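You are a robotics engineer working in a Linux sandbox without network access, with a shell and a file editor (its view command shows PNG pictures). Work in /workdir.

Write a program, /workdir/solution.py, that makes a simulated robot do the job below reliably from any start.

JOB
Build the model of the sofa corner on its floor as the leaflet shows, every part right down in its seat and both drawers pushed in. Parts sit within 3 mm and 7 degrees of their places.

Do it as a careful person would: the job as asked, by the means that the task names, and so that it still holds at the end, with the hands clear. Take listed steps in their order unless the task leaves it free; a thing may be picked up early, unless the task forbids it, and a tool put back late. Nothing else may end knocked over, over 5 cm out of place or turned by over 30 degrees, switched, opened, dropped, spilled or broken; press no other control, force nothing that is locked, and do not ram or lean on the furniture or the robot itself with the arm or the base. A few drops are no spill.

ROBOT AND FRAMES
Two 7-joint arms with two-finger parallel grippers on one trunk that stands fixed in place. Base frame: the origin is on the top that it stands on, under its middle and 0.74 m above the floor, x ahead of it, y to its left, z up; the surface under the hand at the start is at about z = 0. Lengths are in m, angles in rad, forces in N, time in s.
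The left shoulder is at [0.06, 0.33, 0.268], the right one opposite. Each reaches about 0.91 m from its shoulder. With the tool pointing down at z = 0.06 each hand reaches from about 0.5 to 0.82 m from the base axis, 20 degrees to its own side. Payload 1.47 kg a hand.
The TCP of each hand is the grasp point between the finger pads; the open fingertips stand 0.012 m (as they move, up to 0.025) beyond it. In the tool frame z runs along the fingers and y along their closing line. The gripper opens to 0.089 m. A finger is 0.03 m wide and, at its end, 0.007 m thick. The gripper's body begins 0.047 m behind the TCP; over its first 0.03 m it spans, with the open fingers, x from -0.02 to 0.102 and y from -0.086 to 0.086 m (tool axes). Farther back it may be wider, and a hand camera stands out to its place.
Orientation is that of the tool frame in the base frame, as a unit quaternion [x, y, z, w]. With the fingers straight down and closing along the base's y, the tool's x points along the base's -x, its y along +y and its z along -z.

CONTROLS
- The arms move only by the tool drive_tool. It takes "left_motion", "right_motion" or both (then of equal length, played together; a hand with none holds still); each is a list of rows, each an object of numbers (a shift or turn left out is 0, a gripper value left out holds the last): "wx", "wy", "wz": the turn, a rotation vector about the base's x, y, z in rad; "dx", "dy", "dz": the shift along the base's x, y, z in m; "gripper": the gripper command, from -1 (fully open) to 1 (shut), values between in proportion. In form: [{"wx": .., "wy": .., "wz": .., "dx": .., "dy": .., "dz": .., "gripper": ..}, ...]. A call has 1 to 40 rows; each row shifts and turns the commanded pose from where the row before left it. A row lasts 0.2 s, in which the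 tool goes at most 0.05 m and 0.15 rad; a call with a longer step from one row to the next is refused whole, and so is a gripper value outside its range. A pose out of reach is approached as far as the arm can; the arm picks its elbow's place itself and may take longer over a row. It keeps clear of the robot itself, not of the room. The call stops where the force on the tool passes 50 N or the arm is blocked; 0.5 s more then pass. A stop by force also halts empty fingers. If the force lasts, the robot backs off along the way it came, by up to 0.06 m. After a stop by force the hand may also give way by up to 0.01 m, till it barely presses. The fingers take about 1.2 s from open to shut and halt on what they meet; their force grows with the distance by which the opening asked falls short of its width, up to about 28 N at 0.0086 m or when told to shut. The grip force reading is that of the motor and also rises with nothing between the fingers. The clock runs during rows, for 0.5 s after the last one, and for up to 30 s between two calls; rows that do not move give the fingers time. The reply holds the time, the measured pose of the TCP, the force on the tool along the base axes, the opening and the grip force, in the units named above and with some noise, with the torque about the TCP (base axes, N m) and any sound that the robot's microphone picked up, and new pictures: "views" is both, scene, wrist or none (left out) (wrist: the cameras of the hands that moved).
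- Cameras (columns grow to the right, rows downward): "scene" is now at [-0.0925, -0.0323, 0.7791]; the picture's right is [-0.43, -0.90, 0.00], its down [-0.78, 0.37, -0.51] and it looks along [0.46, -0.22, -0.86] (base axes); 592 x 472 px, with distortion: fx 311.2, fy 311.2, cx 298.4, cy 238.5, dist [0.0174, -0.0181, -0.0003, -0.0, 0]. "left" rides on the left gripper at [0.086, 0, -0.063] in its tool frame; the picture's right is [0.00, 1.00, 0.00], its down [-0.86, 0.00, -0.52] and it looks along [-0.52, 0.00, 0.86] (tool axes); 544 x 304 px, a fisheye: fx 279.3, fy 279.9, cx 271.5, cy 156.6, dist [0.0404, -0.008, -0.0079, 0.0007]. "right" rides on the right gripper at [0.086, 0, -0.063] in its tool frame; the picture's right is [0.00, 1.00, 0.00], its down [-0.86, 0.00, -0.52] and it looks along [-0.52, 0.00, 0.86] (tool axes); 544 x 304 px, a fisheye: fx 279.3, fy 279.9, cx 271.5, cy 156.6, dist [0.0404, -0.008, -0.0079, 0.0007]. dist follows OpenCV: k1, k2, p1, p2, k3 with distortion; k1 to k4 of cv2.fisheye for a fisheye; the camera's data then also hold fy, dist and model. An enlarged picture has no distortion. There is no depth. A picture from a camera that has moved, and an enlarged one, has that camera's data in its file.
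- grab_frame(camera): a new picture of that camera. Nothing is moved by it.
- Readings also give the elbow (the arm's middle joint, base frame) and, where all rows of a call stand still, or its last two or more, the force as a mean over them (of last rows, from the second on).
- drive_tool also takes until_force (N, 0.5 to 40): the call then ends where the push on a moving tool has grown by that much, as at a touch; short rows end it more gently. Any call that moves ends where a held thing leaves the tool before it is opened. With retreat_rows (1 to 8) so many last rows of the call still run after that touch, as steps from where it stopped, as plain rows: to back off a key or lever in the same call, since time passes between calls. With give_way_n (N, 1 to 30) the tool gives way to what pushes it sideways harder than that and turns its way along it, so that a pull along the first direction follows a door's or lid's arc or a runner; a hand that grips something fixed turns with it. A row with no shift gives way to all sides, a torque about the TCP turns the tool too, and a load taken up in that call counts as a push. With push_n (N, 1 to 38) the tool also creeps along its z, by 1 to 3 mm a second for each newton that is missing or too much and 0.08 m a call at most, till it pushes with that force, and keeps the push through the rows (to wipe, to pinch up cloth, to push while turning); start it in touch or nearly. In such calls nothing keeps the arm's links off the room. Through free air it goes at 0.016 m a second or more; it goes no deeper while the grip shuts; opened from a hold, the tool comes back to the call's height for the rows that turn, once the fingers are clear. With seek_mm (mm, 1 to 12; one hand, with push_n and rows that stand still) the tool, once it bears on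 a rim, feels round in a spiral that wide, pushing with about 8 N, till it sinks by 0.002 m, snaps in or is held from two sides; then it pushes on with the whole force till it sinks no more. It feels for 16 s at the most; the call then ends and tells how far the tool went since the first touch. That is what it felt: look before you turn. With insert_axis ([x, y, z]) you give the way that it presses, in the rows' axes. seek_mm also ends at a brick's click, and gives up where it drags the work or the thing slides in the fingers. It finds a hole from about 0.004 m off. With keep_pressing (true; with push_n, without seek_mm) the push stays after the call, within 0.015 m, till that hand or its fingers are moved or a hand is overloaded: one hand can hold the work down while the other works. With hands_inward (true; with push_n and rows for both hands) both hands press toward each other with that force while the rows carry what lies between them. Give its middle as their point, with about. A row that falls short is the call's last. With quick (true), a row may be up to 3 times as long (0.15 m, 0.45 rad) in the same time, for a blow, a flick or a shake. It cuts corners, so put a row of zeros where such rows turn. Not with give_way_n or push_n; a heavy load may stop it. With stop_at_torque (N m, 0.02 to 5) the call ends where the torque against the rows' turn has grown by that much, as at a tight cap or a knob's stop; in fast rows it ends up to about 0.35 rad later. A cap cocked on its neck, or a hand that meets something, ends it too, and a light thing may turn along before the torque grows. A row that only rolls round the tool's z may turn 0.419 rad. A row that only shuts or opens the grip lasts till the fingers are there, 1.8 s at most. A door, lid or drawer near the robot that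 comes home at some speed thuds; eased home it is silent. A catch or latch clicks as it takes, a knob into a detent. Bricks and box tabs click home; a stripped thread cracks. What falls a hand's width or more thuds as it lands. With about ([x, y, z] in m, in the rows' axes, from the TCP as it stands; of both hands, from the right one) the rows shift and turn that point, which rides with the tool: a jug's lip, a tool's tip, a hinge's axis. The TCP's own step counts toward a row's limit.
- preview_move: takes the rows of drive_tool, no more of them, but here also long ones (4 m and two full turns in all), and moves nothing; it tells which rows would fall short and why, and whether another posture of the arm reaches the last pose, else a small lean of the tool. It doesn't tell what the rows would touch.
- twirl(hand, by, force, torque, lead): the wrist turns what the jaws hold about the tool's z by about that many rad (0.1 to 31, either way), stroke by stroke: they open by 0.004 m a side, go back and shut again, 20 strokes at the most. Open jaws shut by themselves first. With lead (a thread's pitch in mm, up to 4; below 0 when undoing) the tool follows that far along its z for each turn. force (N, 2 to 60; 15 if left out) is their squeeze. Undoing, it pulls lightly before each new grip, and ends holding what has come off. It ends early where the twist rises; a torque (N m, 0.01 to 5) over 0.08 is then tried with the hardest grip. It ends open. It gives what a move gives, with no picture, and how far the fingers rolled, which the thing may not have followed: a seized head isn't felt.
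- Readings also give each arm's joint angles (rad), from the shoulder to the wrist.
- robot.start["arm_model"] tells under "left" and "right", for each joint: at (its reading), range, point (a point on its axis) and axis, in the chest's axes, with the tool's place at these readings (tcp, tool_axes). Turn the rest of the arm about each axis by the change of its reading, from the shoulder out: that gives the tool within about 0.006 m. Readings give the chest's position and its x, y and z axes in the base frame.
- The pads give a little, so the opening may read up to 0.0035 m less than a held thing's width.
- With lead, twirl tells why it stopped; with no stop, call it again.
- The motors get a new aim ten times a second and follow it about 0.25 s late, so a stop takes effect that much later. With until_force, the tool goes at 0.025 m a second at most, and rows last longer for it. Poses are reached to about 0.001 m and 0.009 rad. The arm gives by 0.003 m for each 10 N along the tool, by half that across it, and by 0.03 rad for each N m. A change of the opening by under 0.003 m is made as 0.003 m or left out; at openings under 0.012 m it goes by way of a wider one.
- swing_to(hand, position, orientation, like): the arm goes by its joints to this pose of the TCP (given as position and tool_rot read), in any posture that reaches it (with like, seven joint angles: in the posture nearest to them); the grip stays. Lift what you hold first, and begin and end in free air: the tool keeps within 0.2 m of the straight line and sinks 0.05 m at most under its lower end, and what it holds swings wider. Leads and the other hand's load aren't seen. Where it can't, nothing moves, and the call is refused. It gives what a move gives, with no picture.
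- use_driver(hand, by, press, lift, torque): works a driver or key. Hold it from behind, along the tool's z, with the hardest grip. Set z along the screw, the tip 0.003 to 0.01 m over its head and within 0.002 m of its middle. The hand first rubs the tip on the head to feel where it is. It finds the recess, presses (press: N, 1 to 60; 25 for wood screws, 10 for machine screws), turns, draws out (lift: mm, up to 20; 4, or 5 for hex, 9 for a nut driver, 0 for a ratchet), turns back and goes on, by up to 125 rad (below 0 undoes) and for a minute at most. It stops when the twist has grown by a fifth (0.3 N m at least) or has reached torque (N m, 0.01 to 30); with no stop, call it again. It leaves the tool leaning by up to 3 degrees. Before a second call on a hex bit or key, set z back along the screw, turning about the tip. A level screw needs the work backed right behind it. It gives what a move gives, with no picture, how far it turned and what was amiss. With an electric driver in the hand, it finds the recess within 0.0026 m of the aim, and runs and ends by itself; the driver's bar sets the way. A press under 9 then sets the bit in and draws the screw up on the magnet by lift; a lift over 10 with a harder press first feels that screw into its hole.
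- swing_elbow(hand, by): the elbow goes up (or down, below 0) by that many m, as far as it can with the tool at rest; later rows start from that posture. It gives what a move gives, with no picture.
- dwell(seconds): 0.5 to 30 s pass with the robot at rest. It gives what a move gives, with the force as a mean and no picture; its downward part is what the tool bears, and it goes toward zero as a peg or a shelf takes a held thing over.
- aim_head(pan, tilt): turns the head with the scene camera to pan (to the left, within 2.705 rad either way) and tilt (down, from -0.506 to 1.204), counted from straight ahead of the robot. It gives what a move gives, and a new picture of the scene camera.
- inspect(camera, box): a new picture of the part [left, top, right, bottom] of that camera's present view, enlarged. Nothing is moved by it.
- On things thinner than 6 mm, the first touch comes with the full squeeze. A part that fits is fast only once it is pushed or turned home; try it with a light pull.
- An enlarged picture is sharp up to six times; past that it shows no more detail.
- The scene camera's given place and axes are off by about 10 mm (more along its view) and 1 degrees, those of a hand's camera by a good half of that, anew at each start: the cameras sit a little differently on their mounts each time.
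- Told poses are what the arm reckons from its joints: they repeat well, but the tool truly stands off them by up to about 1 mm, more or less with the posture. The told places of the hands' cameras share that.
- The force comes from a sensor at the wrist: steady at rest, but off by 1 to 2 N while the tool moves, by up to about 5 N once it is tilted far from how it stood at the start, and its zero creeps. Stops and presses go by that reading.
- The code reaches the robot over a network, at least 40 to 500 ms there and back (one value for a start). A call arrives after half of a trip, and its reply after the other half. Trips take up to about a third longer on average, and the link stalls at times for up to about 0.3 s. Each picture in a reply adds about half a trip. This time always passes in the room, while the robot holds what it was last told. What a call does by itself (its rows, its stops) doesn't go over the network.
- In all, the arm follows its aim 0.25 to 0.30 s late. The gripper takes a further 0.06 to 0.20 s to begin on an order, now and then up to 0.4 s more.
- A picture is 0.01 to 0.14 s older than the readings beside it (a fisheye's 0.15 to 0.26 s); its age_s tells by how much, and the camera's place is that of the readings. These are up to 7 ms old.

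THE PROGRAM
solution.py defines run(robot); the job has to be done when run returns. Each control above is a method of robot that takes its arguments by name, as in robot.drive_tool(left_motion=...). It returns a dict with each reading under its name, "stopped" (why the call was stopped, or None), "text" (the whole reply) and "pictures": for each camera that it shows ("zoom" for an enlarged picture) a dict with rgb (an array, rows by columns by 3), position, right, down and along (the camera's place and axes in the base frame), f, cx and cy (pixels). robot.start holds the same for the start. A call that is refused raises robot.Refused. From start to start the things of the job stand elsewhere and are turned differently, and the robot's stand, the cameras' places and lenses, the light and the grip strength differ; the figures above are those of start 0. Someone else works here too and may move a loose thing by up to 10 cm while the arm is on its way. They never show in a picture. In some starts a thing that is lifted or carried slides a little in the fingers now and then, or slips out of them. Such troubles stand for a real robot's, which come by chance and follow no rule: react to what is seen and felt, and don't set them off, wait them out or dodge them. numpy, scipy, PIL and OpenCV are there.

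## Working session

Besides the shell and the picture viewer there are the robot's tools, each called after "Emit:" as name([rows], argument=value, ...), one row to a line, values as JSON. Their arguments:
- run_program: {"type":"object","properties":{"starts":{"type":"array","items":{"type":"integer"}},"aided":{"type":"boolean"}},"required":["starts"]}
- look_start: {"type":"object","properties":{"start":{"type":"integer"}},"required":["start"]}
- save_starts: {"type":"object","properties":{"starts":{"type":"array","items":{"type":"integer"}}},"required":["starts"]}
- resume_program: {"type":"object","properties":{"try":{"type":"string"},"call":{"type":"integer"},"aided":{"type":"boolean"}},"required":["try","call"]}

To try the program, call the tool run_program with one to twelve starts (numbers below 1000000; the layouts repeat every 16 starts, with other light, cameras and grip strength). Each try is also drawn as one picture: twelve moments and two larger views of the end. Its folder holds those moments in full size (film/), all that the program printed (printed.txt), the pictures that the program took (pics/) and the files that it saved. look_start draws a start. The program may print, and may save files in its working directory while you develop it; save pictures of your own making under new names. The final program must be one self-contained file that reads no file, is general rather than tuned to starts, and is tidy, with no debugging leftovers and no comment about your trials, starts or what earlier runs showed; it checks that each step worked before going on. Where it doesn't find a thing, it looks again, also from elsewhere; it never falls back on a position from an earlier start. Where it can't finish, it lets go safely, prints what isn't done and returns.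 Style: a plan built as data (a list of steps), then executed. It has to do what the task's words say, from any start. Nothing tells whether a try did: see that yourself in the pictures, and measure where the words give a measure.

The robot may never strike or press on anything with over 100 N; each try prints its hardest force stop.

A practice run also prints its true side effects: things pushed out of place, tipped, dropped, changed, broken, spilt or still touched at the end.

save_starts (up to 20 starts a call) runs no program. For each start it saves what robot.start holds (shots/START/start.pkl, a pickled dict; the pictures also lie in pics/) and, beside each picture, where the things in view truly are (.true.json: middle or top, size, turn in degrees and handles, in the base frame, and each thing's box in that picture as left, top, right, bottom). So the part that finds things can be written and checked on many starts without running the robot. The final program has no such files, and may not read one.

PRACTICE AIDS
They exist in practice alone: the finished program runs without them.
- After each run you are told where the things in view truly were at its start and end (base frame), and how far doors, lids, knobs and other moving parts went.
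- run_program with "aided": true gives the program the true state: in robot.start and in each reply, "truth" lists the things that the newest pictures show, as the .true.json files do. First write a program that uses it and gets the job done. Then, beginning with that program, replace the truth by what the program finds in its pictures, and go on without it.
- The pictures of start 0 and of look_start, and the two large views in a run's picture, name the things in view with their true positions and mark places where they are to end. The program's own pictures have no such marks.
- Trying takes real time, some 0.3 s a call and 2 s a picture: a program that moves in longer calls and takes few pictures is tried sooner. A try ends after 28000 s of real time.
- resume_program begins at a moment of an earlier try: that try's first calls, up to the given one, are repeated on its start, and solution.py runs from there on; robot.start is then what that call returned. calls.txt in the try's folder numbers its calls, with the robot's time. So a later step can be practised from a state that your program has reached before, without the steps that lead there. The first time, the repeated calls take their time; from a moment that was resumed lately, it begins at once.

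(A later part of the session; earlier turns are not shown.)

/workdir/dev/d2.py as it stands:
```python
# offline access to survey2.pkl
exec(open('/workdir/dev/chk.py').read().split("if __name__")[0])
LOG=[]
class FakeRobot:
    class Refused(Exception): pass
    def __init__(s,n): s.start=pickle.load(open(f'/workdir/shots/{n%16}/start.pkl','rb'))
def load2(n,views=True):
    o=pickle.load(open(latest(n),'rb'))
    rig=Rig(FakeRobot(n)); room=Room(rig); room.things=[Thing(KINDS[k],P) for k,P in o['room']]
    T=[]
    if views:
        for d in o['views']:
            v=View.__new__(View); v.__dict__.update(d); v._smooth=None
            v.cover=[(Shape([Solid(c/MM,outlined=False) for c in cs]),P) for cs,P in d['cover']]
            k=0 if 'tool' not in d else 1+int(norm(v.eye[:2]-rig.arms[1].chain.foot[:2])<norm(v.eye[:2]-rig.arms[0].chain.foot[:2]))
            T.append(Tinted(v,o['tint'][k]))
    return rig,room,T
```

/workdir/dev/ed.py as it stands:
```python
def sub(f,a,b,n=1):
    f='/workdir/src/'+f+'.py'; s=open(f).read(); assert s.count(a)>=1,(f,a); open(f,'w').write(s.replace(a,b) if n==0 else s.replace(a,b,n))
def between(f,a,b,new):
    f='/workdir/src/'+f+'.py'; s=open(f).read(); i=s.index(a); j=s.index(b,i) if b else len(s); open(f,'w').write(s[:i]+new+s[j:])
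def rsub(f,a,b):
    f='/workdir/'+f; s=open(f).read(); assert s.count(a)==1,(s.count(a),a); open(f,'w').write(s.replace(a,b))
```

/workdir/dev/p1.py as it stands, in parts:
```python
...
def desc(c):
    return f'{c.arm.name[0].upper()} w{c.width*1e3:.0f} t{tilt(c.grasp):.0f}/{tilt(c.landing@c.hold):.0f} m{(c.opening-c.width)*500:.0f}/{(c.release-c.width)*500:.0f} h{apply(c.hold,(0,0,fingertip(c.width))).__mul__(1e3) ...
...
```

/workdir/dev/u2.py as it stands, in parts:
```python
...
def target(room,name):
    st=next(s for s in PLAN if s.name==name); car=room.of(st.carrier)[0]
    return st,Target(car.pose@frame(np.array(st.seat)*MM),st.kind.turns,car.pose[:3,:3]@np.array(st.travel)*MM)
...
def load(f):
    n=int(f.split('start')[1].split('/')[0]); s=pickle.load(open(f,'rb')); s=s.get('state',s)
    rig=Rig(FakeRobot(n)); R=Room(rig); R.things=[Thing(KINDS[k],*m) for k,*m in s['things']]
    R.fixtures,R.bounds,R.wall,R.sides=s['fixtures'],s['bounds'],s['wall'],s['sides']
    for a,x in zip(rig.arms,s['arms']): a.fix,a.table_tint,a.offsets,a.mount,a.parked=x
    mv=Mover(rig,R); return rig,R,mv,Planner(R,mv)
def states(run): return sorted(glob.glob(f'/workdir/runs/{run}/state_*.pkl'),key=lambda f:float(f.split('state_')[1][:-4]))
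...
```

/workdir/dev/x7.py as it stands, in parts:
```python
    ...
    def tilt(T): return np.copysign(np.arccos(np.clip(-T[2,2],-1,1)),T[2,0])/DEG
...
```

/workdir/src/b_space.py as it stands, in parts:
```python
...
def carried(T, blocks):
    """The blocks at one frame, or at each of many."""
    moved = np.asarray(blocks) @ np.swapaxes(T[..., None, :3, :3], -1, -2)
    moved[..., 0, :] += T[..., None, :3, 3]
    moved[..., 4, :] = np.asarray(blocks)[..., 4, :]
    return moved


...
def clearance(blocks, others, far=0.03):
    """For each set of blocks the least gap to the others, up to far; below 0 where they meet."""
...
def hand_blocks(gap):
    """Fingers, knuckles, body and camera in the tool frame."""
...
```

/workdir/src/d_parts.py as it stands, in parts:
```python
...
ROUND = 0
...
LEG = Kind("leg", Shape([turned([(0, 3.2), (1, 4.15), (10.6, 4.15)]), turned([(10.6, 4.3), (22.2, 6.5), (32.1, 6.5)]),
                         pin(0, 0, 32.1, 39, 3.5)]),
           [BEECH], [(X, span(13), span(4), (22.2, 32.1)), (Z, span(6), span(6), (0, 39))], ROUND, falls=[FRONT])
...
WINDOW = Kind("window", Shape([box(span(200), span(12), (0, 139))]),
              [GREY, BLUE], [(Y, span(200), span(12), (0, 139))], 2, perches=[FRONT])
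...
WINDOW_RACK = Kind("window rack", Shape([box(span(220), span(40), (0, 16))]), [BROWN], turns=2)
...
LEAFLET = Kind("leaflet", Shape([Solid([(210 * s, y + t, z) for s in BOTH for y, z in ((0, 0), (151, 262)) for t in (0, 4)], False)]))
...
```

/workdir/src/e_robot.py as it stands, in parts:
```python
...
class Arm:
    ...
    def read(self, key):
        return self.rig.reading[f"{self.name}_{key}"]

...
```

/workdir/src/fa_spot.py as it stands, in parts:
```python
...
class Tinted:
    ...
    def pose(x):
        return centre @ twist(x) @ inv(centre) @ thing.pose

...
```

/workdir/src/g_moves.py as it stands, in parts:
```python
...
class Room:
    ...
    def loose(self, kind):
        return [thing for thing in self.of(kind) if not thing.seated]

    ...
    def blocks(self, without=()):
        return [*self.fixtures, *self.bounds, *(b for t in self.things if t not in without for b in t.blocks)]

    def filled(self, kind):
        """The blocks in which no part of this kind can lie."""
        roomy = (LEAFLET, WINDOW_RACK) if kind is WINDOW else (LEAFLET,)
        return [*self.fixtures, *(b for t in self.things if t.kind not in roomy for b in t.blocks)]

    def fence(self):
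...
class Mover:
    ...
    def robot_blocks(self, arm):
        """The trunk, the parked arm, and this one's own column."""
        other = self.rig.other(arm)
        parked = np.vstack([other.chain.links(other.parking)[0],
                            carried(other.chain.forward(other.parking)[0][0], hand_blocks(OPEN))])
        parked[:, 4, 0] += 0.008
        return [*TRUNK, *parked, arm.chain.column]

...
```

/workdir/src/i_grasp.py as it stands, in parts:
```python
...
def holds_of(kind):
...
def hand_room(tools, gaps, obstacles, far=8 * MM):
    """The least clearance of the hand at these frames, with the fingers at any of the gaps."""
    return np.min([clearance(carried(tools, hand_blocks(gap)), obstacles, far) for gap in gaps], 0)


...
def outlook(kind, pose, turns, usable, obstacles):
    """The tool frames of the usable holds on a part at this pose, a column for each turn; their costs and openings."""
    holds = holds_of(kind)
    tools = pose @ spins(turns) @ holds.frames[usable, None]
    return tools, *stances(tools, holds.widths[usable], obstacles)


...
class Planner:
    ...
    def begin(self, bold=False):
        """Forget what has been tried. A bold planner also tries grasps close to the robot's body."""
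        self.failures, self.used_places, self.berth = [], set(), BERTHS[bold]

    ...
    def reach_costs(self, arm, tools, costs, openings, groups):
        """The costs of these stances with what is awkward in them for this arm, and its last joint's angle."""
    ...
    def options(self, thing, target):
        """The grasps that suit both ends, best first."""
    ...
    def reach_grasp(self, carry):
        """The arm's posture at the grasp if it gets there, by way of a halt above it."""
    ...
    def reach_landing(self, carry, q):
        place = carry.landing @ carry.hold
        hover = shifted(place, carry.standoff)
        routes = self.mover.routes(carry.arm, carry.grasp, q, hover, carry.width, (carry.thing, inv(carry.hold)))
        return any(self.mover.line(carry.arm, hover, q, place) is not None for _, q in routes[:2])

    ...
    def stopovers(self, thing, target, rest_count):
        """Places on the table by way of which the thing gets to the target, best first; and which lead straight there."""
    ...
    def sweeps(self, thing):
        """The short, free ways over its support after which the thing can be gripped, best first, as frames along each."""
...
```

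View /workdir/pics/m.png

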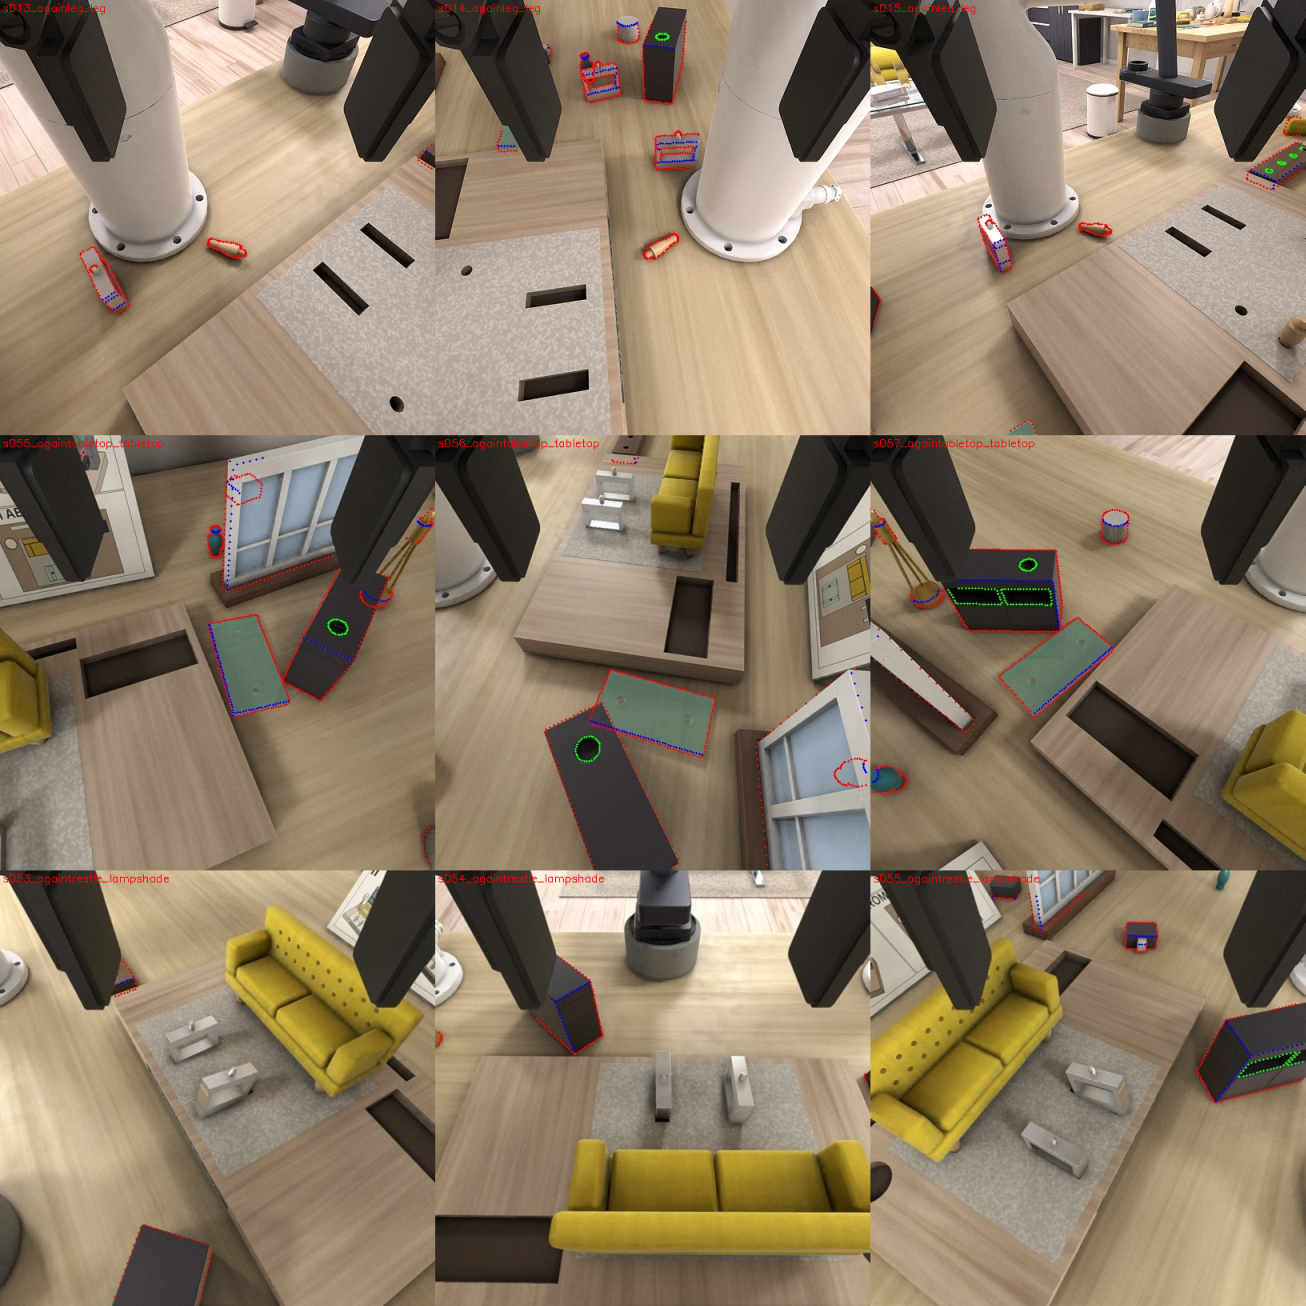

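```bash
cd /workdir; python - <<'EOF'
import json,glob
for n in range(16):
    f=glob.glob(f'shots/{n}/pics/*scene*.true.json') or glob.glob(f'shots/{n}/*scene*.true.json')
    o=json.load(open(f[0])); o=o if isinstance(o,list) else o.get('things',o)
    print(n,[(t['name'][6:],t['middle']) for t in o if 'leg' in t['name'] and 'rack' not in t['name'] and t['middle'][2]<0.015])
EOF
python dev/p1.py 10
```

```text
   10 front right leg FAIL [ 0.16 -0.29] 21.2s
   10 right seat pad R w41 t0/0 m5/9 h[12, 0, 5] so20 1.1s
   10 right armrest R w17 t-15/-15 m9/9 h[0, -6, 23] so56 1.2s
   10 right trestle DETOUR [ 0.12 -0.4 ] R w12 t-30/-30 m9/9 h[0, -28, 30] so14 to [0.43 0.06] L w48 t15/15 m9/5 h[4, 0, 21] so22 9.0s
10 done 69 sTraceback (most recent call last):
  File "<stdin>", line 5, in <module>
KeyError: 'middle'
```

```bash
cd /workdir; python - <<'EOF'
exec(open('/workdir/dev/ed.py').read())
sub('i_grasp','''    return np.min([clearance(carried(tools, hand_blocks(gap)), obstacles, far) for gap in gaps], 0)
''','''    batches = np.array_split(tools, 1 + tools.size // 50000)
    return np.min([np.concatenate([clearance(carried(batch, hand_blocks(gap)), obstacles, far) for batch in batches]) for gap in gaps], 0)
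''')
sub('g_moves','''        roomy = (LEAFLET, WINDOW_RACK) if kind is WINDOW else (LEAFLET,)
        return [*self.fixtures, *(b for t in self.things if t.kind not in roomy for b in t.blocks)]
''','''        return [*self.fixtures, *(b for t in self.things if (kind, t.kind) != (WINDOW, WINDOW_RACK) for b in t.blocks)]
''')
EOF
cat dev/chk.py | head -8; python dev/u2.py | tail -c 100
cat > dev/u3.py <<'EOF'
exec(open('/workdir/dev/u2.py').read().split("if __name__")[0])
EOF
sed -i 's/^if __name__==.__main__.:$/if __name__=="__main__" and len(sys.argv)==1 and sys.argv[0].endswith("u2.py"):/' dev/u2.py
cat > dev/u3.py <<'EOF'
exec(open('/workdir/dev/u2.py').read())
rig,room,mv,pl=load(states('035_start26')[-1]); st,tg=target(room,'front right leg')
th=(room.loose(LEG))[0]; print(th.middle,th.pose[:3,2])
H=holds_of(LEG); every=np.arange(len(H.costs))
tools,costs,op=outlook(LEG,th.pose,ROUND,every,room.blocks([th])[1:])
print('stances',np.isfinite(costs).sum())
for bold in (0,1):
  pl.begin(bold)
  for arm in rig.arms:
    ok=np.isfinite(costs); r=hand_room(tools[ok],[0.025],mv.robot_blocks(arm),0.03); print(arm.name,'room to robot max',r.max(),(r>pl.berth).sum())
    c=pl.reach_costs(arm,tools,costs,op,H.groups)[0]; print('  reach',np.isfinite(c).sum(), c.min())
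    if np.isfinite(c).any():
        for k in np.argsort(c.ravel())[:200:40]:
            i,j=np.unravel_index(k,c.shape); print('    ',round(tilt(tools[i,j])),tools[i,j][:3,2].round(2),c[i,j].round(2))
  so=pl.stopovers(th,tg,2); print('stopovers',len(so))
  for place,direct in so[:3]:
    print(place.pose[:3,3].round(2),place.pose[2,2].round(1),direct)
    for k,c in zip(range(4),pl.options(th,place)):
        q=pl.reach_grasp(c); print('     ',desc(c),q is not None, q is not None and pl.reach_landing(c,q))
print('sweeps',len(pl.sweeps(th)))
EOF
python dev/u3.py
```

```text
# compare survey2.pkl rooms with truth
exec(open('/workdir/dev/data.py').read())
KINDS={k.name:k for k in list(globals().values()) if isinstance(k,Kind)}
def latest(n,name='survey2.pkl'): return sorted(glob.glob(f'/workdir/runs/*_start{n}/{name}'))[-1]
def truth(n):
    if n!=9: return dataset(n)['things']
    things=[]
    for f in glob.glob(f'/workdir/shots/{n}/pics/*.true.json'):
2678 117; trestle 13314 117; leg 5041 117; R w13 t-0/-0 m9/9 h[0, 0, 20] so22 179 7.102758169174194
[ 0.15 -0.3   0.01] [0.87 0.47 0.11]
stances 3
left room to robot max 0.006664897986074392 0
  reach 0 inf
right room to robot max 0.006664897986074392 0
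  reach 0 inf
stopovers 0
left room to robot max 0.006664897986074392 0
  reach 0 inf
right room to robot max 0.006664897986074392 0
  reach 0 inf
stopovers 0
sweeps 7
```

```bash
cd /workdir; cat > dev/u4.py <<'EOF'
import glob,collections,re
car=collections.Counter(); sl=collections.Counter(); out=[]
for f in sorted(glob.glob('runs/*/log.txt')):
    L=open(f).read().split('\n')
    if any(l.startswith('DROP') for l in L) or f[5:8] in('031','032','033'): continue
    k=None;c=''
    for i,l in enumerate(L):
        if l.startswith(('carry','detour')): c=l
        if l.startswith('look ') and L[i-1].startswith(('carry','detour','faint')): k=l[5:].split(' [')[0]
        if l.startswith('grip '): car[k]+=1
        if l.startswith('slip'):
            sl[k]+=1; m=re.search(r'row (\d+)',l); out.append(f"{f[5:-8]} {k} {c.split(' w',1)[1][:38]} from {c.split('from')[1].split(']')[0]}] row {m and m.group(1)} gap {l.split()[1]} at [{l.split('[')[-1]}")
print({k:(sl[k],n) for k,n in car.items()}); print('\n'.join(out))
EOF
python dev/u4.py; grep -h "^held" runs/035*/log.txt | awk -F'[][]' '{split($2,a," "); if (a[3]>1.5 || a[5]>20 || a[5]<-20) print}' | cut -c1-120 | uniq | head -30
```

```text
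{None: (0, 43), 'leg': (1, 118), 'base': (0, 57), 'pad': (7, 84), 'back': (2, 25), 'armrest': (3, 66), 'trestle': (1, 50), 'table top': (1, 17), 'lamp stand': (1, 18), 'lampshade': (0, 19), 'sideboard': (0, 15), 'vase': (0, 14), 'drawer': (1, 38), 'window': (0, 12)}
027_start1 pad 41 t0/0 m9/9 h[4, 0, 7] so20 from  [376.   1.   7.] row 7 gap 30.40 at [382.35 -49.18 120.19]
027_start1 pad 41 t0/0 m9/9 h[4, 0, 7] so20 from  [378.   3.   7.] row 5 gap 17.20 at [377.22   4.22 119.53]
027_start6 armrest 17 t-0/-0 m9/9 h[0, -4, 19] so56 from  [233. 240.  16.] row 19 gap 0.00 at [315.46  98.62 164.69]
027_start6 armrest 17 t-0/-0 m9/9 h[0, 0, 19] so56 from  [321. 209.  16.] row 17 gap 0.00 at [354.41 -76.67 165.38]
027_start8 leg 13 t-0/-0 m9/9 h[0, 0, 18] so22 from  [336. -33.  20.] row 6 gap 0.00 at [338.44 -41.94 112.5 ]
027_start8 pad 41 t-0/-0 m9/9 h[0, 0, 5] so20 from  [ 476. -151.    7.] row 7 gap 0.00 at [ 465.14 -161.9   119.77]
027_start8 lamp stand 12 t-0/-0 m9/9 h[0, 0, 82] so22 from  [ 292. -566.   56.] row 5 gap 0.00 at [ 291.02 -566.24  161.14]
029_start11 pad 41 t0/0 m9/9 h[4, 0, 7] so20 from  [394. 106.   7.] row 5 gap 10.50 at [393.85 105.3  120.41]
029_start12 pad 41 t-0/-0 m9/9 h[4, 0, 7] so20 from  [435. 411.   7.] row 6 gap 16.30 at [435.18 410.33 119.74]
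029_start12 pad 41 t-30/-30 m9/9 h[11, 0, 11] so20 from  [302. 364.   7.] row 4 gap 0.00 at [301.34 362.8  103.78]
035_start16 table top 54 t-0/-0 m9/9 h[0, 0, 3] so21 from  [ 131. -714.    4.] row 19 gap 20.40 at [ 338.23 -437.83  136.15]
035_start19 pad 41 t-0/-0 m9/9 h[-4, 0, 7] so20 from  [388. 433.   7.] row 12 gap 18.00 at [428.27 272.19 120.11]
035_start19 back 15 t0/0 m9/9 h[0, 0, 29] so20 from  [478. 116.  25.] row 4 gap 0.00 at [477.75 115.96 130.53]
035_start19 armrest 17 t-0/-0 m9/9 h[0, 0, 19] so56 from  [548. 323.  16.] row 19 gap 0.00 at [427.11  -7.72 165.39]
035_start22 trestle 48 t-30/-30 m9/5 h[-3, 0, 27] so22 from  [ 130. -410.   25.] row 32 gap 25.50 at [ 247.13 -251.91  129.08]
035_start22 drawer 12 t-0/-0 m9/9 h[0, -30, 3] so47 from  [370. 150.  10.] row 17 gap 0.00 at [402.16  -7.48 215.76]
035_start23 back 15 t0/0 m9/9 h[0, 0, 29] so20 from  [541. 295.  25.] row 5 gap 0.00 at [539.86 286.23 113.21]
held pad [ 0.03 -0.28  3.63  0.91  0.1   0.39] 0.45 [3.63 0.1 ] 0.85 [ 3.2  15.95] 0.84
held trestle [  -0.01   -0.14   13.54    0.35 -105.17    0.36] 0.51 [ 7.2  -1.05] 0.47 [  13.54 -105.17] 0.81
held lamp stand [ -0.01  -0.33  13.94   3.14 -59.45   0.2 ] 0.43 [11.27  1.61] 0.59 [ 13.94 -59.45] 0.82
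held lamp stand [  0.05  -0.14  11.95   2.71 -34.17  -0.  ] 0.31 [3.42 0.44] 0.42 [ 11.95 -34.17] 0.61
held lampshade [ -1.11  -0.05   0.54  -0.28 -21.02  -5.8 ] 0.73 [ 0.12 -1.05] 0.72 [  0.54 -21.02] 0.96
held lamp stand [ 0.01 -0.36  5.51  2.17 -1.29  0.11] 0.28 [ 5.51 -1.29] 0.89 [ 5.48 -2.08] 0.90
held lamp stand [ 0.   -0.05 13.6   1.45 -0.46  0.31] 0.17 [13.6  -0.46] 0.88 [ 14.94 -15.22] 0.77
held window [-0.    0.16  4.21  0.2   0.12  0.66] 0.65 [4.21 0.12] 1.00 [4.31 1.81] 1.00
held back [ 0.02 -0.01  6.92 -0.24  1.1  -0.21] 0.74 [6.92 1.1 ] 0.93 [ 5.72 17.63] 0.99
held armrest [-0.07 -0.12  6.79  1.02 -0.07 -1.67] 0.58 [ 6.79 -0.07] 0.92 [  7.65 -52.36] 0.93
```

```bash
cd /workdir; for n in 16 17 20 24 19 23 22 30; do awk '/^== /{s=$0} /^(grip|held|floor|carrier)/{b[$1]=$0} /^insert/{ if (p || ($4>5 && s !~ /drawer/)) {if(!p) print "#" FILENAME, s "\n   " b["grip"]; print "   " b["held"] "\n   " b["floor"] "\n   " $0}; p=($4>5 && s !~ /drawer/)}' runs/035_start$n/log.txt; done | sed 's/  */ /g' | cut -c1-110 | head -100
```

```text
#runs/035_start16/log.txt == front right leg t 373.00 695
 grip 12.80 13.00 [-0.23 0.47 -0. ] 0.00 0.84 0.67
 held leg [-0.06 0.03 -0.01 0.35 -0.9 -0.05] 0.98 [ 0.01 -0.85] 0.98 [ 0.26 -15.97] 0.99
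 floor [-0.27 -0.24 -0.15 1.36 0.34 0.54] [0.14 0.11 0.22] 0.96 0.32
 insert True short 8.38 off [ 1.73 -0.5 8.38 3.89 0.91 -0.07] [ 0. -0.3 -0.2]
 held leg [-0.01 0.17 0.01 0.13 -0.31 -0.1 ] 0.78 [ 0.23 -0.22] 0.72 [ -0.01 -63.96] 0.99
 floor [-0.08 -0.38 -0.23 1.54 0.4 0.75] [0.14 0.11 0.21] 0.96 0.30
 insert False short -0.23 off [ 0.06 0.23 -0.23 -4.03 -8.61 -0.26] [ 2.8 -1. 1.6]
#runs/035_start16/log.txt == left trestle t 640.10 859
 grip 47.90 48.00 [-1.48 -0.16 0.39] -0.58 0.91 0.87
 held trestle [ 0.14 -0.01 0.25 -0.98 0.44 1.23] 0.34 [5.14 1.02] 0.44 [16.32 31.5 ] 0.42
 floor [ 0.45 -0.13 -0.39 0.2 1.02 0.29] [0.29 0.2 0.36] 0.63 0.29
 insert True short 13.75 off [ 0.79 2.21 13.75 13.48 3.7 0.14] [-1.6 2.7 -0.7]
 held trestle [ -0.01 -0.14 13.54 0.35 -105.17 0.36] 0.51 [ 7.2 -1.05] 0.47 [ 13.54 -105.17] 0.81
 floor [ 0.26 -0.1 -0.33 0.18 1.04 0.46] [0.27 0.19 0.31] 0.81 0.28
 insert False short 0.48 off [-0.05 -0.81 0.48 -4.82 -3.71 -1.26] [-1.4 2.6 3.7]
#runs/035_start17/log.txt == front left leg t 268.10 579
 grip 13.00 13.00 [-0.62 0.07 0. ] -0.00 0.84 0.68
 held leg [-0.05 0.02 -0.02 0.26 -0.87 -0.01] 0.90 [-0.07 -0.68] 0.88 [ 2.5 -89.48] 0.78
 floor [-0.2 -0.21 -0.09 0.82 -0.39 1.39] [0.14 0.11 0.2 ] 0.94 0.40
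 insert True short 7.98 off [ 0.8 -0.41 7.98 -0.2 -3.7 0.66] [ 1.3 -0.3 -0.6]
 held leg [ 0. 0.13 0.02 -0.03 -0.3 -0.03] 0.75 [ 3.35 -0.22] 0.52 [ 2.34 -152.55] 0.82
 floor [-0.27 -0.39 -0.38 0.76 -0.53 1.62] [0.15 0.11 0.19] 0.94 0.36
 insert False short -0.23 off [ 0.26 0.1 -0.23 -0.01 -3.47 0.45] [ 2.4 -0.1 1.9]
#runs/035_start20/log.txt == rear left leg t 168.70 588
 grip 13.30 13.00 [-1.36 -0.15 0.78] 0.00 0.83 0.68
 held leg [ 0. -0.14 0.04 -0.16 0.23 0.87] 0.79 [ 0.13 -0.22] 0.79 [ 0.68 -23.57] 0.81
 floor [-0.09 0.44 0.02 -0.57 0.14 -0.58] [0.3 0.26 0.2 ] 0.85 0.46
 insert True short 8.71 off [ 0.2 -0.53 8.71 2.21 -3.9 -1.79] [0.4 0.2 0. ]
 held leg [-0.05 -0.34 -0.08 0.11 -0.91 2.16] 0.99 [-0.56 -0.3 ] 0.94 [ 0.66 -51.19] 0.99
 floor [-0.28 0.5 -0.05 -0.56 -0.03 -0.48] [0.32 0.27 0.2 ] 0.90 0.44
 insert False short -0.84 off [-0.71 0.48 -0.84 -4.05 0.16 6.54] [-0.6 -0.2 3.1]
#runs/035_start20/log.txt == front left leg t 264.10 691
 grip 12.90 13.00 [-0.69 2.1 -0.01] 0.00 0.92 0.67
 held leg [-0.05 -0.09 -0.01 -0.24 -0.87 0.06] 0.99 [-0.02 -0.78] 1.00 [ 0.19 -16.05] 1.00
 floor [-0.03 -0.4 0.35 -0.28 -0.54 -1.04] [0.16 0.11 0.2 ] 0.92 0.36
 insert True short 6.96 off [ 2.03 -2.23 6.96 -1.28 -4.61 -1.78] [ 0.8 -0.1 0.1]
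 held leg [-0.07 0.02 -0.05 0.45 -0.73 0. ] 0.96 [-0.26 -0.22] 0.87 [ 2.33 -82.65] 0.85
 floor [-0.31 -0.63 0.28 0.34 -0.25 0.2 ] [0.14 0.11 0.21] 0.95 0.36
 insert False short -0.66 off [ 0.24 0.21 -0.66 1.76 3.99 -1.41] [-0.5 0.4 2.5]
#runs/035_start24/log.txt == front right leg t 332.50 694
 grip 12.50 13.00 [-0.28 -0.6 -0. ] 0.00 0.97 0.64
 held leg [-0.07 -0.01 -2.02 -0.52 -0.84 -0.01] 0.48 [-2.02 -0.84] 0.99 [ -2.03 -24.05] 0.99
 floor [ 0.05 -0.11 0.2 0.83 0.67 1.19] [0.14 0.1 0.2 ] 0.95 0.38
 insert True short 7.39 off [ 0.85 -0.12 7.39 1.8 -0.21 -2.33] [-0.2 -0.3 0.2]
 held base [ 0.02 -0.04 0.04 -0.41 -0.31 -1.12] 0.98 [ 0.07 -0.26] 0.99 [ 0.06 -0.52] 0.99
 floor [ 0.04 -0.31 0.34 -0.38 -0.11 -0.16] [0.32 0.13 0.21] 0.94 0.25
 insert False short -0.55 off [-0.23 0.78 -0.55 -1.2 -0.87 -2.45] [-0.8 -0.5 2.8]
#runs/035_start19/log.txt == sideboard t 1019.70 1247
 grip 40.00 40.00 [0.27 0.03 0. ] -0.10 0.71 0.85
 held sideboard [ 0.03 0.1 0.02 -0.74 -1.1 -2.06] 0.86 [ 0.14 -0.84] 0.88 [ 0.09 -1.06] 0.87
 floor [-0.54 0.25 0.26 -0.18 -0.25 -0.22] [0.2 0.41 0.47] 0.79 0.17
 insert True short 8.18 off [ 0.57 0.26 8.18 -3.78 -0.49 3.84] [ 0.1 -0.4 -0.2]
 held sideboard [ 0. 0.02 -0.03 -0.49 -0.27 -1.39] 0.88 [-0.1 -0.42] 0.87 [-0.11 -0.55] 0.88
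 floor [ 0.12 -0.16 0.19 -0.16 -0.08 -0.91] [0.19 0.34 0.4 ] 0.84 0.17
 insert False short -0.70 off [ 0.07 0.35 -0.7 1.99 -0.02 -2.57] [ 1.7 -2.1 2.3]
#runs/035_start23/log.txt == sideboard t 760.60 1052
 grip 40.00 40.00 [-0.19 -0.48 -0. ] -0.24 0.89 0.85
 held sideboard [-0.03 -0. 0.04 0.04 1.81 -0.01] 0.92 [0.09 1.89] 0.95 [0.09 2.29] 0.94
 floor [-0.37 -0.28 -0.36 0.19 0.55 -0.89] [0.38 0.27 0.53] 0.93 0.10
 insert True short 9.30 off [ 0.52 0.02 9.3 -0.09 4.65 6.13] [-1.2 -0.3 -0.9]
 held sideboard [-0.11 -0.01 0. -0.53 4.45 1.11] 0.96 [0.05 4.17] 0.96 [0.03 6.12] 0.94
 floor [-0.03 0.02 -0.03 0.09 0.09 -0.43] [0.43 0.27 0.55] 0.91 0.11
 insert True short 8.30 off [ 0.23 -0.27 8.3 0.58 -0.22 -2.51] [-1.3 -0.6 -0.5]
 held vase [ 0.04 -0.02 0.13 -0.26 0.05 0.14] 0.91 [ 0.2 -0.54] 0.91 [-0.04 6.42] 0.89
 floor [ 0.33 0.06 0.17 -0.43 0. 0.7 ] [0.41 0.21 0.39] 0.86 0.46
 insert True short 6.21 off [0.47 0.4 6.21 1.36 1.11 2.73] [-0.4 0.9 -0.4]
 held vase [ 0.05 -0.03 0.06 0.07 -0.24 0.15] 0.96 [ 0.07 -0.49] 0.96 [ 0.19 -10.8 ] 0.96
 floor [ 0.53 0.29 0.01 -0.55 -0.2 0.64] [0.4 0.21 0.36] 0.80 0.49
 insert True short 7.48 off [ 0.13 -0.49 7.48 0.62 -0.51 0.63] [ 0. 0.4 -0.5]
 held vase [ 0.04 -0.02 -0.02 0.04 -0.53 0.08] 0.95 [-0.03 -0.47] 0.95 [ 0.06 -8.42] 0.96
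 floor [ 0.37 0.16 0.15 -0.56 -0.12 0.66] [0.41 0.22 0.37] 0.80 0.49
 insert True short 7.32 off [ 0.1 -0.51 7.32 0.93 -0.47 0.92] [ 0.1 0.4 -0.1]
 held vase [ 0.03 0. 0.01 0. -0.51 -0.02] 0.97 [ 0.01 -0.56] 0.97 [ 0.11 -9.05] 0.97
 floor [ 0.49 -0.09 0.16 -0.6 -0.15 0.58] [0.41 0.22 0.36] 0.88 0.46
 insert True short 0.29 off [ 0.02 0.69 0.29 1.49 -0.35 1.19] [-0.1 0.1 -0.4]
#runs/035_start22/log.txt == window t 1219.10 1293
 grip 11.90 12.00 [-0. 0.23 -0. ] 0.04 1.00 0.37
 held window [-0. -0.03 0.08 -0.04 -1.71 -0.74] 0.99 [ 0.68 -0.07] 1.00 [ 0.59 -1.64] 1.00
 floor [-0.22 0.19 -0.07 0.04 -0.05 0.05] [0.19 0.17 0.55] 0.92 0.09
 insert True short 8.20 off [ 0.89 -1.43 8.2 1.45 0.09 -0.29] [ 0.5 -1.9 0. ]
 held window [-0. -0.06 0.04 -0.05 -0.65 -0.18] 0.87 [ 0.9 -0.21] 1.00 [ 0.5 -7.39] 1.00
 floor [-0.14 -0.04 -0.15 0.06 -0.16 0.34] [0.18 0.17 0.46] 0.93 0.09
 insert True short 5.34 off [-0.41 0.81 5.34 -2.03 -4.09 -0.38] [ 0.5 -1. 0.9]
#runs/035_start30/log.txt == window t 1109.10 1393
 grip 11.90 12.00 [-0.02 1.13 -0. ] 0.07 0.79 0.17
 held window [ 0. -0.09 -0.01 -0.23 0.09 0.06] 0.99 [-0.47 -0.09] 0.99 [-0.52 -1.34] 0.99
 floor [-0.49 0.19 -0.12 0.02 -0.13 -0.09] [0.19 0.16 0.59] 0.89 0.10
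 insert True short 9.60 off [ 1.06 0.27 9.6 0.1 -0.52 -0.53] [ 0.1 -0.2 -1.3]
 held window [ 0. -0.16 -0.04 -2.37 0.99 -1.18] 0.98 [-1.3 0.24] 0.96 [-1.05 5.83] 0.98
 floor [-0.26 -0.47 -0.45 0.05 -0.21 0.18] [0.19 0.12 0.49] 0.94 0.16
 insert False short 0.56 off [ 0.12 -0.32 0.56 2.02 1.89 0.39] [-0.8 -0.8 3.5]
```

```bash
cd /workdir; cat > dev/u5.py <<'EOF'
import glob,collections,re,sys
import numpy as np
A=collections.defaultdict(list);H=collections.defaultdict(list);G=collections.defaultdict(list);Lk=collections.defaultdict(list);C=collections.defaultdict(list)
for f in sorted(sum((glob.glob(f'runs/{r}*/log.txt') for r in sys.argv[1:]),[])):
    L=open(f).read().split('\n'); k=None
    for i,l in enumerate(L):
        w=l.split()
        if l.startswith('look ') and L[i-1].startswith(('carry','detour','faint')): k=l[5:].split(' [')[0]; Lk[k].append(float(w[-2]))
        if l.startswith('grip '): G[k].append(float(w[-2]))
        if l.startswith('after '): A[k].append(float(w[-2]))
        if l.startswith('carrier '): C[k].append(float(w[-2]))
        if l.startswith('held ') and L[i-1].startswith('grip'): H[k].append(float(l.split(']')[1].split()[0]))
for name,D in (('look',Lk),('grip',G),('held',H),('carrier',C),('after',A)):
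    print(name)
    for k,v in D.items(): print('  ',k,len(v),'low',np.sort(v)[:6].tolist(),'med',np.median(v).round(2))
EOF
python dev/u5.py 035 029 027 | sed 's/, / /g'; cat dev/x11.py
```

```text
look
   leg 98 low [0.75 0.8 0.8 0.8 0.83 0.83] med 0.9
   base 20 low [0.93 0.95 0.97 0.97 0.98 0.98] med 0.98
   pad 63 low [0.62 0.91 0.95 0.95 0.98 0.99] med 0.99
   back 23 low [0.86 0.96 0.97 0.98 0.98 0.98] med 0.99
   armrest 61 low [0.37 0.87 0.87 0.89 0.89 0.9] med 0.99
   trestle 62 low [0.37 0.39 0.42 0.43 0.43 0.47] med 0.84
   table top 15 low [0.92 0.94 0.96 0.97 0.98 0.98] med 0.98
   lamp stand 21 low [0.69 0.69 0.69 0.71 0.72 0.72] med 0.89
   lampshade 17 low [0.76 0.78 0.92 0.92 0.92 0.93] med 0.94
   sideboard 13 low [0.88 0.88 0.9 0.91 0.92 0.93] med 0.94
   vase 13 low [0.8 0.8 0.81 0.82 0.83 0.85] med 0.85
   drawer 31 low [0.79 0.8 0.82 0.87 0.88 0.88] med 0.96
   window 12 low [0.89 0.96 0.99 0.99 0.99 0.99] med 0.99
grip
   leg 99 low [0.71 0.73 0.76 0.76 0.77 0.77] med 0.89
   base 20 low [0.75 0.78 0.94 0.94 0.97 0.97] med 0.98
   pad 62 low [0.84 0.85 0.89 0.92 0.95 0.95] med 0.98
   back 23 low [0.91 0.92 0.92 0.94 0.97 0.97] med 0.98
   armrest 61 low [0.74 0.9 0.93 0.93 0.96 0.97] med 0.98
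   trestle 46 low [0.0 0.0 0.0 0.0 0.0 0.0] med 0.88
   table top 15 low [0.67 0.76 0.85 0.93 0.93 0.94] med 0.96
   lamp stand 16 low [0.59 0.6 0.64 0.74 0.76 0.77] med 0.8
   lampshade 17 low [0.8 0.81 0.83 0.89 0.92 0.93] med 0.95
   sideboard 13 low [0.71 0.75 0.78 0.84 0.84 0.84] med 0.85
   vase 13 low [0.79 0.82 0.87 0.89 0.96 0.96] med 0.97
   drawer 31 low [0.58 0.64 0.7 0.74 0.76 0.79] med 0.87
   window 12 low [0.79 0.94 0.96 0.97 0.97 0.98] med 0.98
   None 2 low [0.91 0.97] med 0.94
held
   leg 90 low [0.47 0.48 0.68 0.76 0.78 0.79] med 0.92
   base 20 low [0.87 0.97 0.97 0.98 0.98 0.98] med 0.98
   pad 55 low [0.26 0.27 0.29 0.45 0.65 0.65] med 0.91
   back 21 low [0.74 0.79 0.82 0.87 0.87 0.9] med 0.93
   armrest 58 low [0.53 0.58 0.75 0.84 0.87 0.92] med 0.99
   trestle 35 low [0.34 0.62 0.68 0.69 0.69 0.7] med 0.8
   table top 14 low [0.84 0.85 0.87 0.9 0.9 0.93] med 0.95
   lamp stand 15 low [0.17 0.28 0.43 0.59 0.77 0.78] med 0.82
   lampshade 17 low [0.74 0.75 0.87 0.9 0.9 0.91] med 0.92
   sideboard 13 low [0.38 0.86 0.86 0.87 0.89 0.91] med 0.91
   vase 13 low [0.82 0.85 0.9 0.91 0.94 0.94] med 0.96
   drawer 30 low [0.68 0.74 0.77 0.78 0.78 0.78] med 0.9
   window 12 low [0.65 0.94 0.99 0.99 0.99 0.99] med 1.0
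   None 2 low [0.94 0.99] med 0.96
carrier
   pad 109 low [0.43 0.45 0.48 0.91 0.92 0.93] med 0.98
   back 20 low [0.39 0.96 0.96 0.97 0.98 0.99] med 1.0
   armrest 74 low [0.89 0.89 0.9 0.91 0.95 0.95] med 0.99
   lampshade 25 low [0.0 0.0 0.0 0.0 0.0 0.0] med 0.69
   vase 16 low [0.75 0.83 0.87 0.87 0.91 0.93] med 0.95
   drawer 34 low [0.0 0.0 0.0 0.0 0.23 0.71] med 0.96
after
   leg 90 low [0.81 0.89 0.9 0.9 0.91 0.91] med 0.95
   base 20 low [0.96 0.97 0.97 0.97 0.98 0.98] med 0.99
   pad 39 low [0.76 0.81 0.82 0.82 0.83 0.83] med 0.92
   back 20 low [0.48 0.62 0.94 0.95 0.95 0.96] med 0.98
   armrest 37 low [0.51 0.87 0.91 0.91 0.93 0.94] med 1.0
   trestle 33 low [0.53 0.65 0.66 0.68 0.69 0.7] med 0.77
   table top 14 low [0.84 0.92 0.98 0.98 0.98 0.98] med 0.98
   lamp stand 14 low [0.58 0.71 0.74 0.75 0.79 0.79] med 0.81
   lampshade 16 low [0.14 0.29 0.3 0.89 0.89 0.9] med 0.92
   sideboard 13 low [0.9 0.93 0.93 0.93 0.94 0.94] med 0.94
   vase 13 low [0.9 0.91 0.92 0.93 0.94 0.95] med 0.95
   drawer 26 low [0.0 0.0 0.0 0.0 0.44 0.55] med 0.88
   window 12 low [0.83 0.99 0.99 0.99 0.99 0.99] med 0.99
   None 2 low [0.86 0.96] med 0.91
# insertion experiments
def build(b):
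    b.get_ready(); step=next(s for s in PLAN if s.name==STEP); target=b.target(step); W=b.worker; CURRENT=step
    carry=next(filter(None,(b.planner.carry(t,target) for t in b.room.loose(step.kind))))
    say(describe(carry)); b.fetch(carry,False); arm=carry.arm; carrier=b.room.of(step.carrier)[0]
    entry=target.entry; way=unit(entry); L=norm(entry)
    def hover(g): arm.drive(shifted(g,-entry-6*MM*way),shifted(g,-entry-2.5*MM*way),rest=1)
    def short(g): return (g[:3,3]-arm.tool[:3,3])@way
    def back(g): arm.drive(shifted(arm.aim,-(max(L-short(g),0)+5*MM)*way),pace=0.004,rest=2)
    def home():
        g=W.sight_seat(carry,carrier)
        for o in [(0,0),(0,0),(1,0),(-1,0),(0,1),(0,-1),(2,0),(-2,0),(1,1),(1,-1),(-1,1),(-1,-1),(3,0),(-3,0)]:
            h=shifted(g,(o[0]*ex+o[1]*ey)*0.8*MM); hover(h); arm.drive(shifted(h,3*MM*way),pace=CREEP,rest=0,until_force=10)
            if short(h)<2.5*MM: return True
            back(h)
    nominal=carry.landing@carry.hold; hold=carry.hold; ey=nominal[:3,1]; ex=np.cross(ey,way)
    def regrip():
        arm.set_gap(carry.width+8*MM); arm.drive(raised(centre,4*MM),centre,pace=0.004,rest=2); arm.set_gap(0); carry.hold=hold
    assert home(); centre=arm.tool.copy(); centre[:3,:3]=nominal[:3,:3]; centre[2,3]=nominal[2,3]; regrip(); back(centre)
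    for name,act in STRATEGIES.items():
        for o in OFFSETS:
            g=shifted(centre,(o[0]*ex+o[1]*ey)*MM); hover(g); f0=arm.force; t0=b.rig.reading['time_s']; p0=arm.tool[:3,3]-centre[:3,3]
            st=act(arm,g,way,L,ex,ey); s=short(g); p=arm.tool[:3,3]-centre[:3,3]; f=arm.force-f0; tq=np.array(arm.read('ft_torque')); dt=b.rig.reading['time_s']-t0
            line=f'TRIAL {name} {o} pre {p0@ex*1e3:.1f},{p0@ey*1e3:.1f} short {s*1e3:.1f} at {p@ex*1e3:.1f},{p@ey*1e3:.1f} f {f@ex:.1f},{f@ey:.1f},{f[2]:.1f} {dt:.0f}s'
            back(g); view=arm.picture(carry.landing[:3,3],0.06); h=refit_held(view,carry.thing.kind,hold,())
            d=step_between(view.tool@inv(hold),view.tool@inv(h)); say(line,'slid',(d[[2]]*1e3).round(1),'foot',round(d[:3]@ex*1e3,1),'pitch',round(d[3:]@ey*1e3))
            if np.abs(h-hold).max()>0.03 or abs(d[2])>0.8*MM:
                carry.hold=h
                if not home(): say('LOST'); return
                regrip(); back(centre)
Builder.build=build
finish=lambda b:None
Builder.withdraw=lambda b:None
OFFSETS=[(0,0),(0.6,0),(0,0.6),(-0.6,0),(0,-0.6),(1.2,0),(0,1.2),(-1.2,0),(0,-1.2),(1.8,0),(0,1.8)]
def creep(**k): return lambda arm,g,way,L,ex,ey: arm.drive(shifted(g,1*MM*way),pace=CREEP,rest=0,**k)
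STRATEGIES=dict(u3=creep(until_force=3),give=creep(until_force=8,give_way_n=1.5),u12=creep(until_force=12))
```

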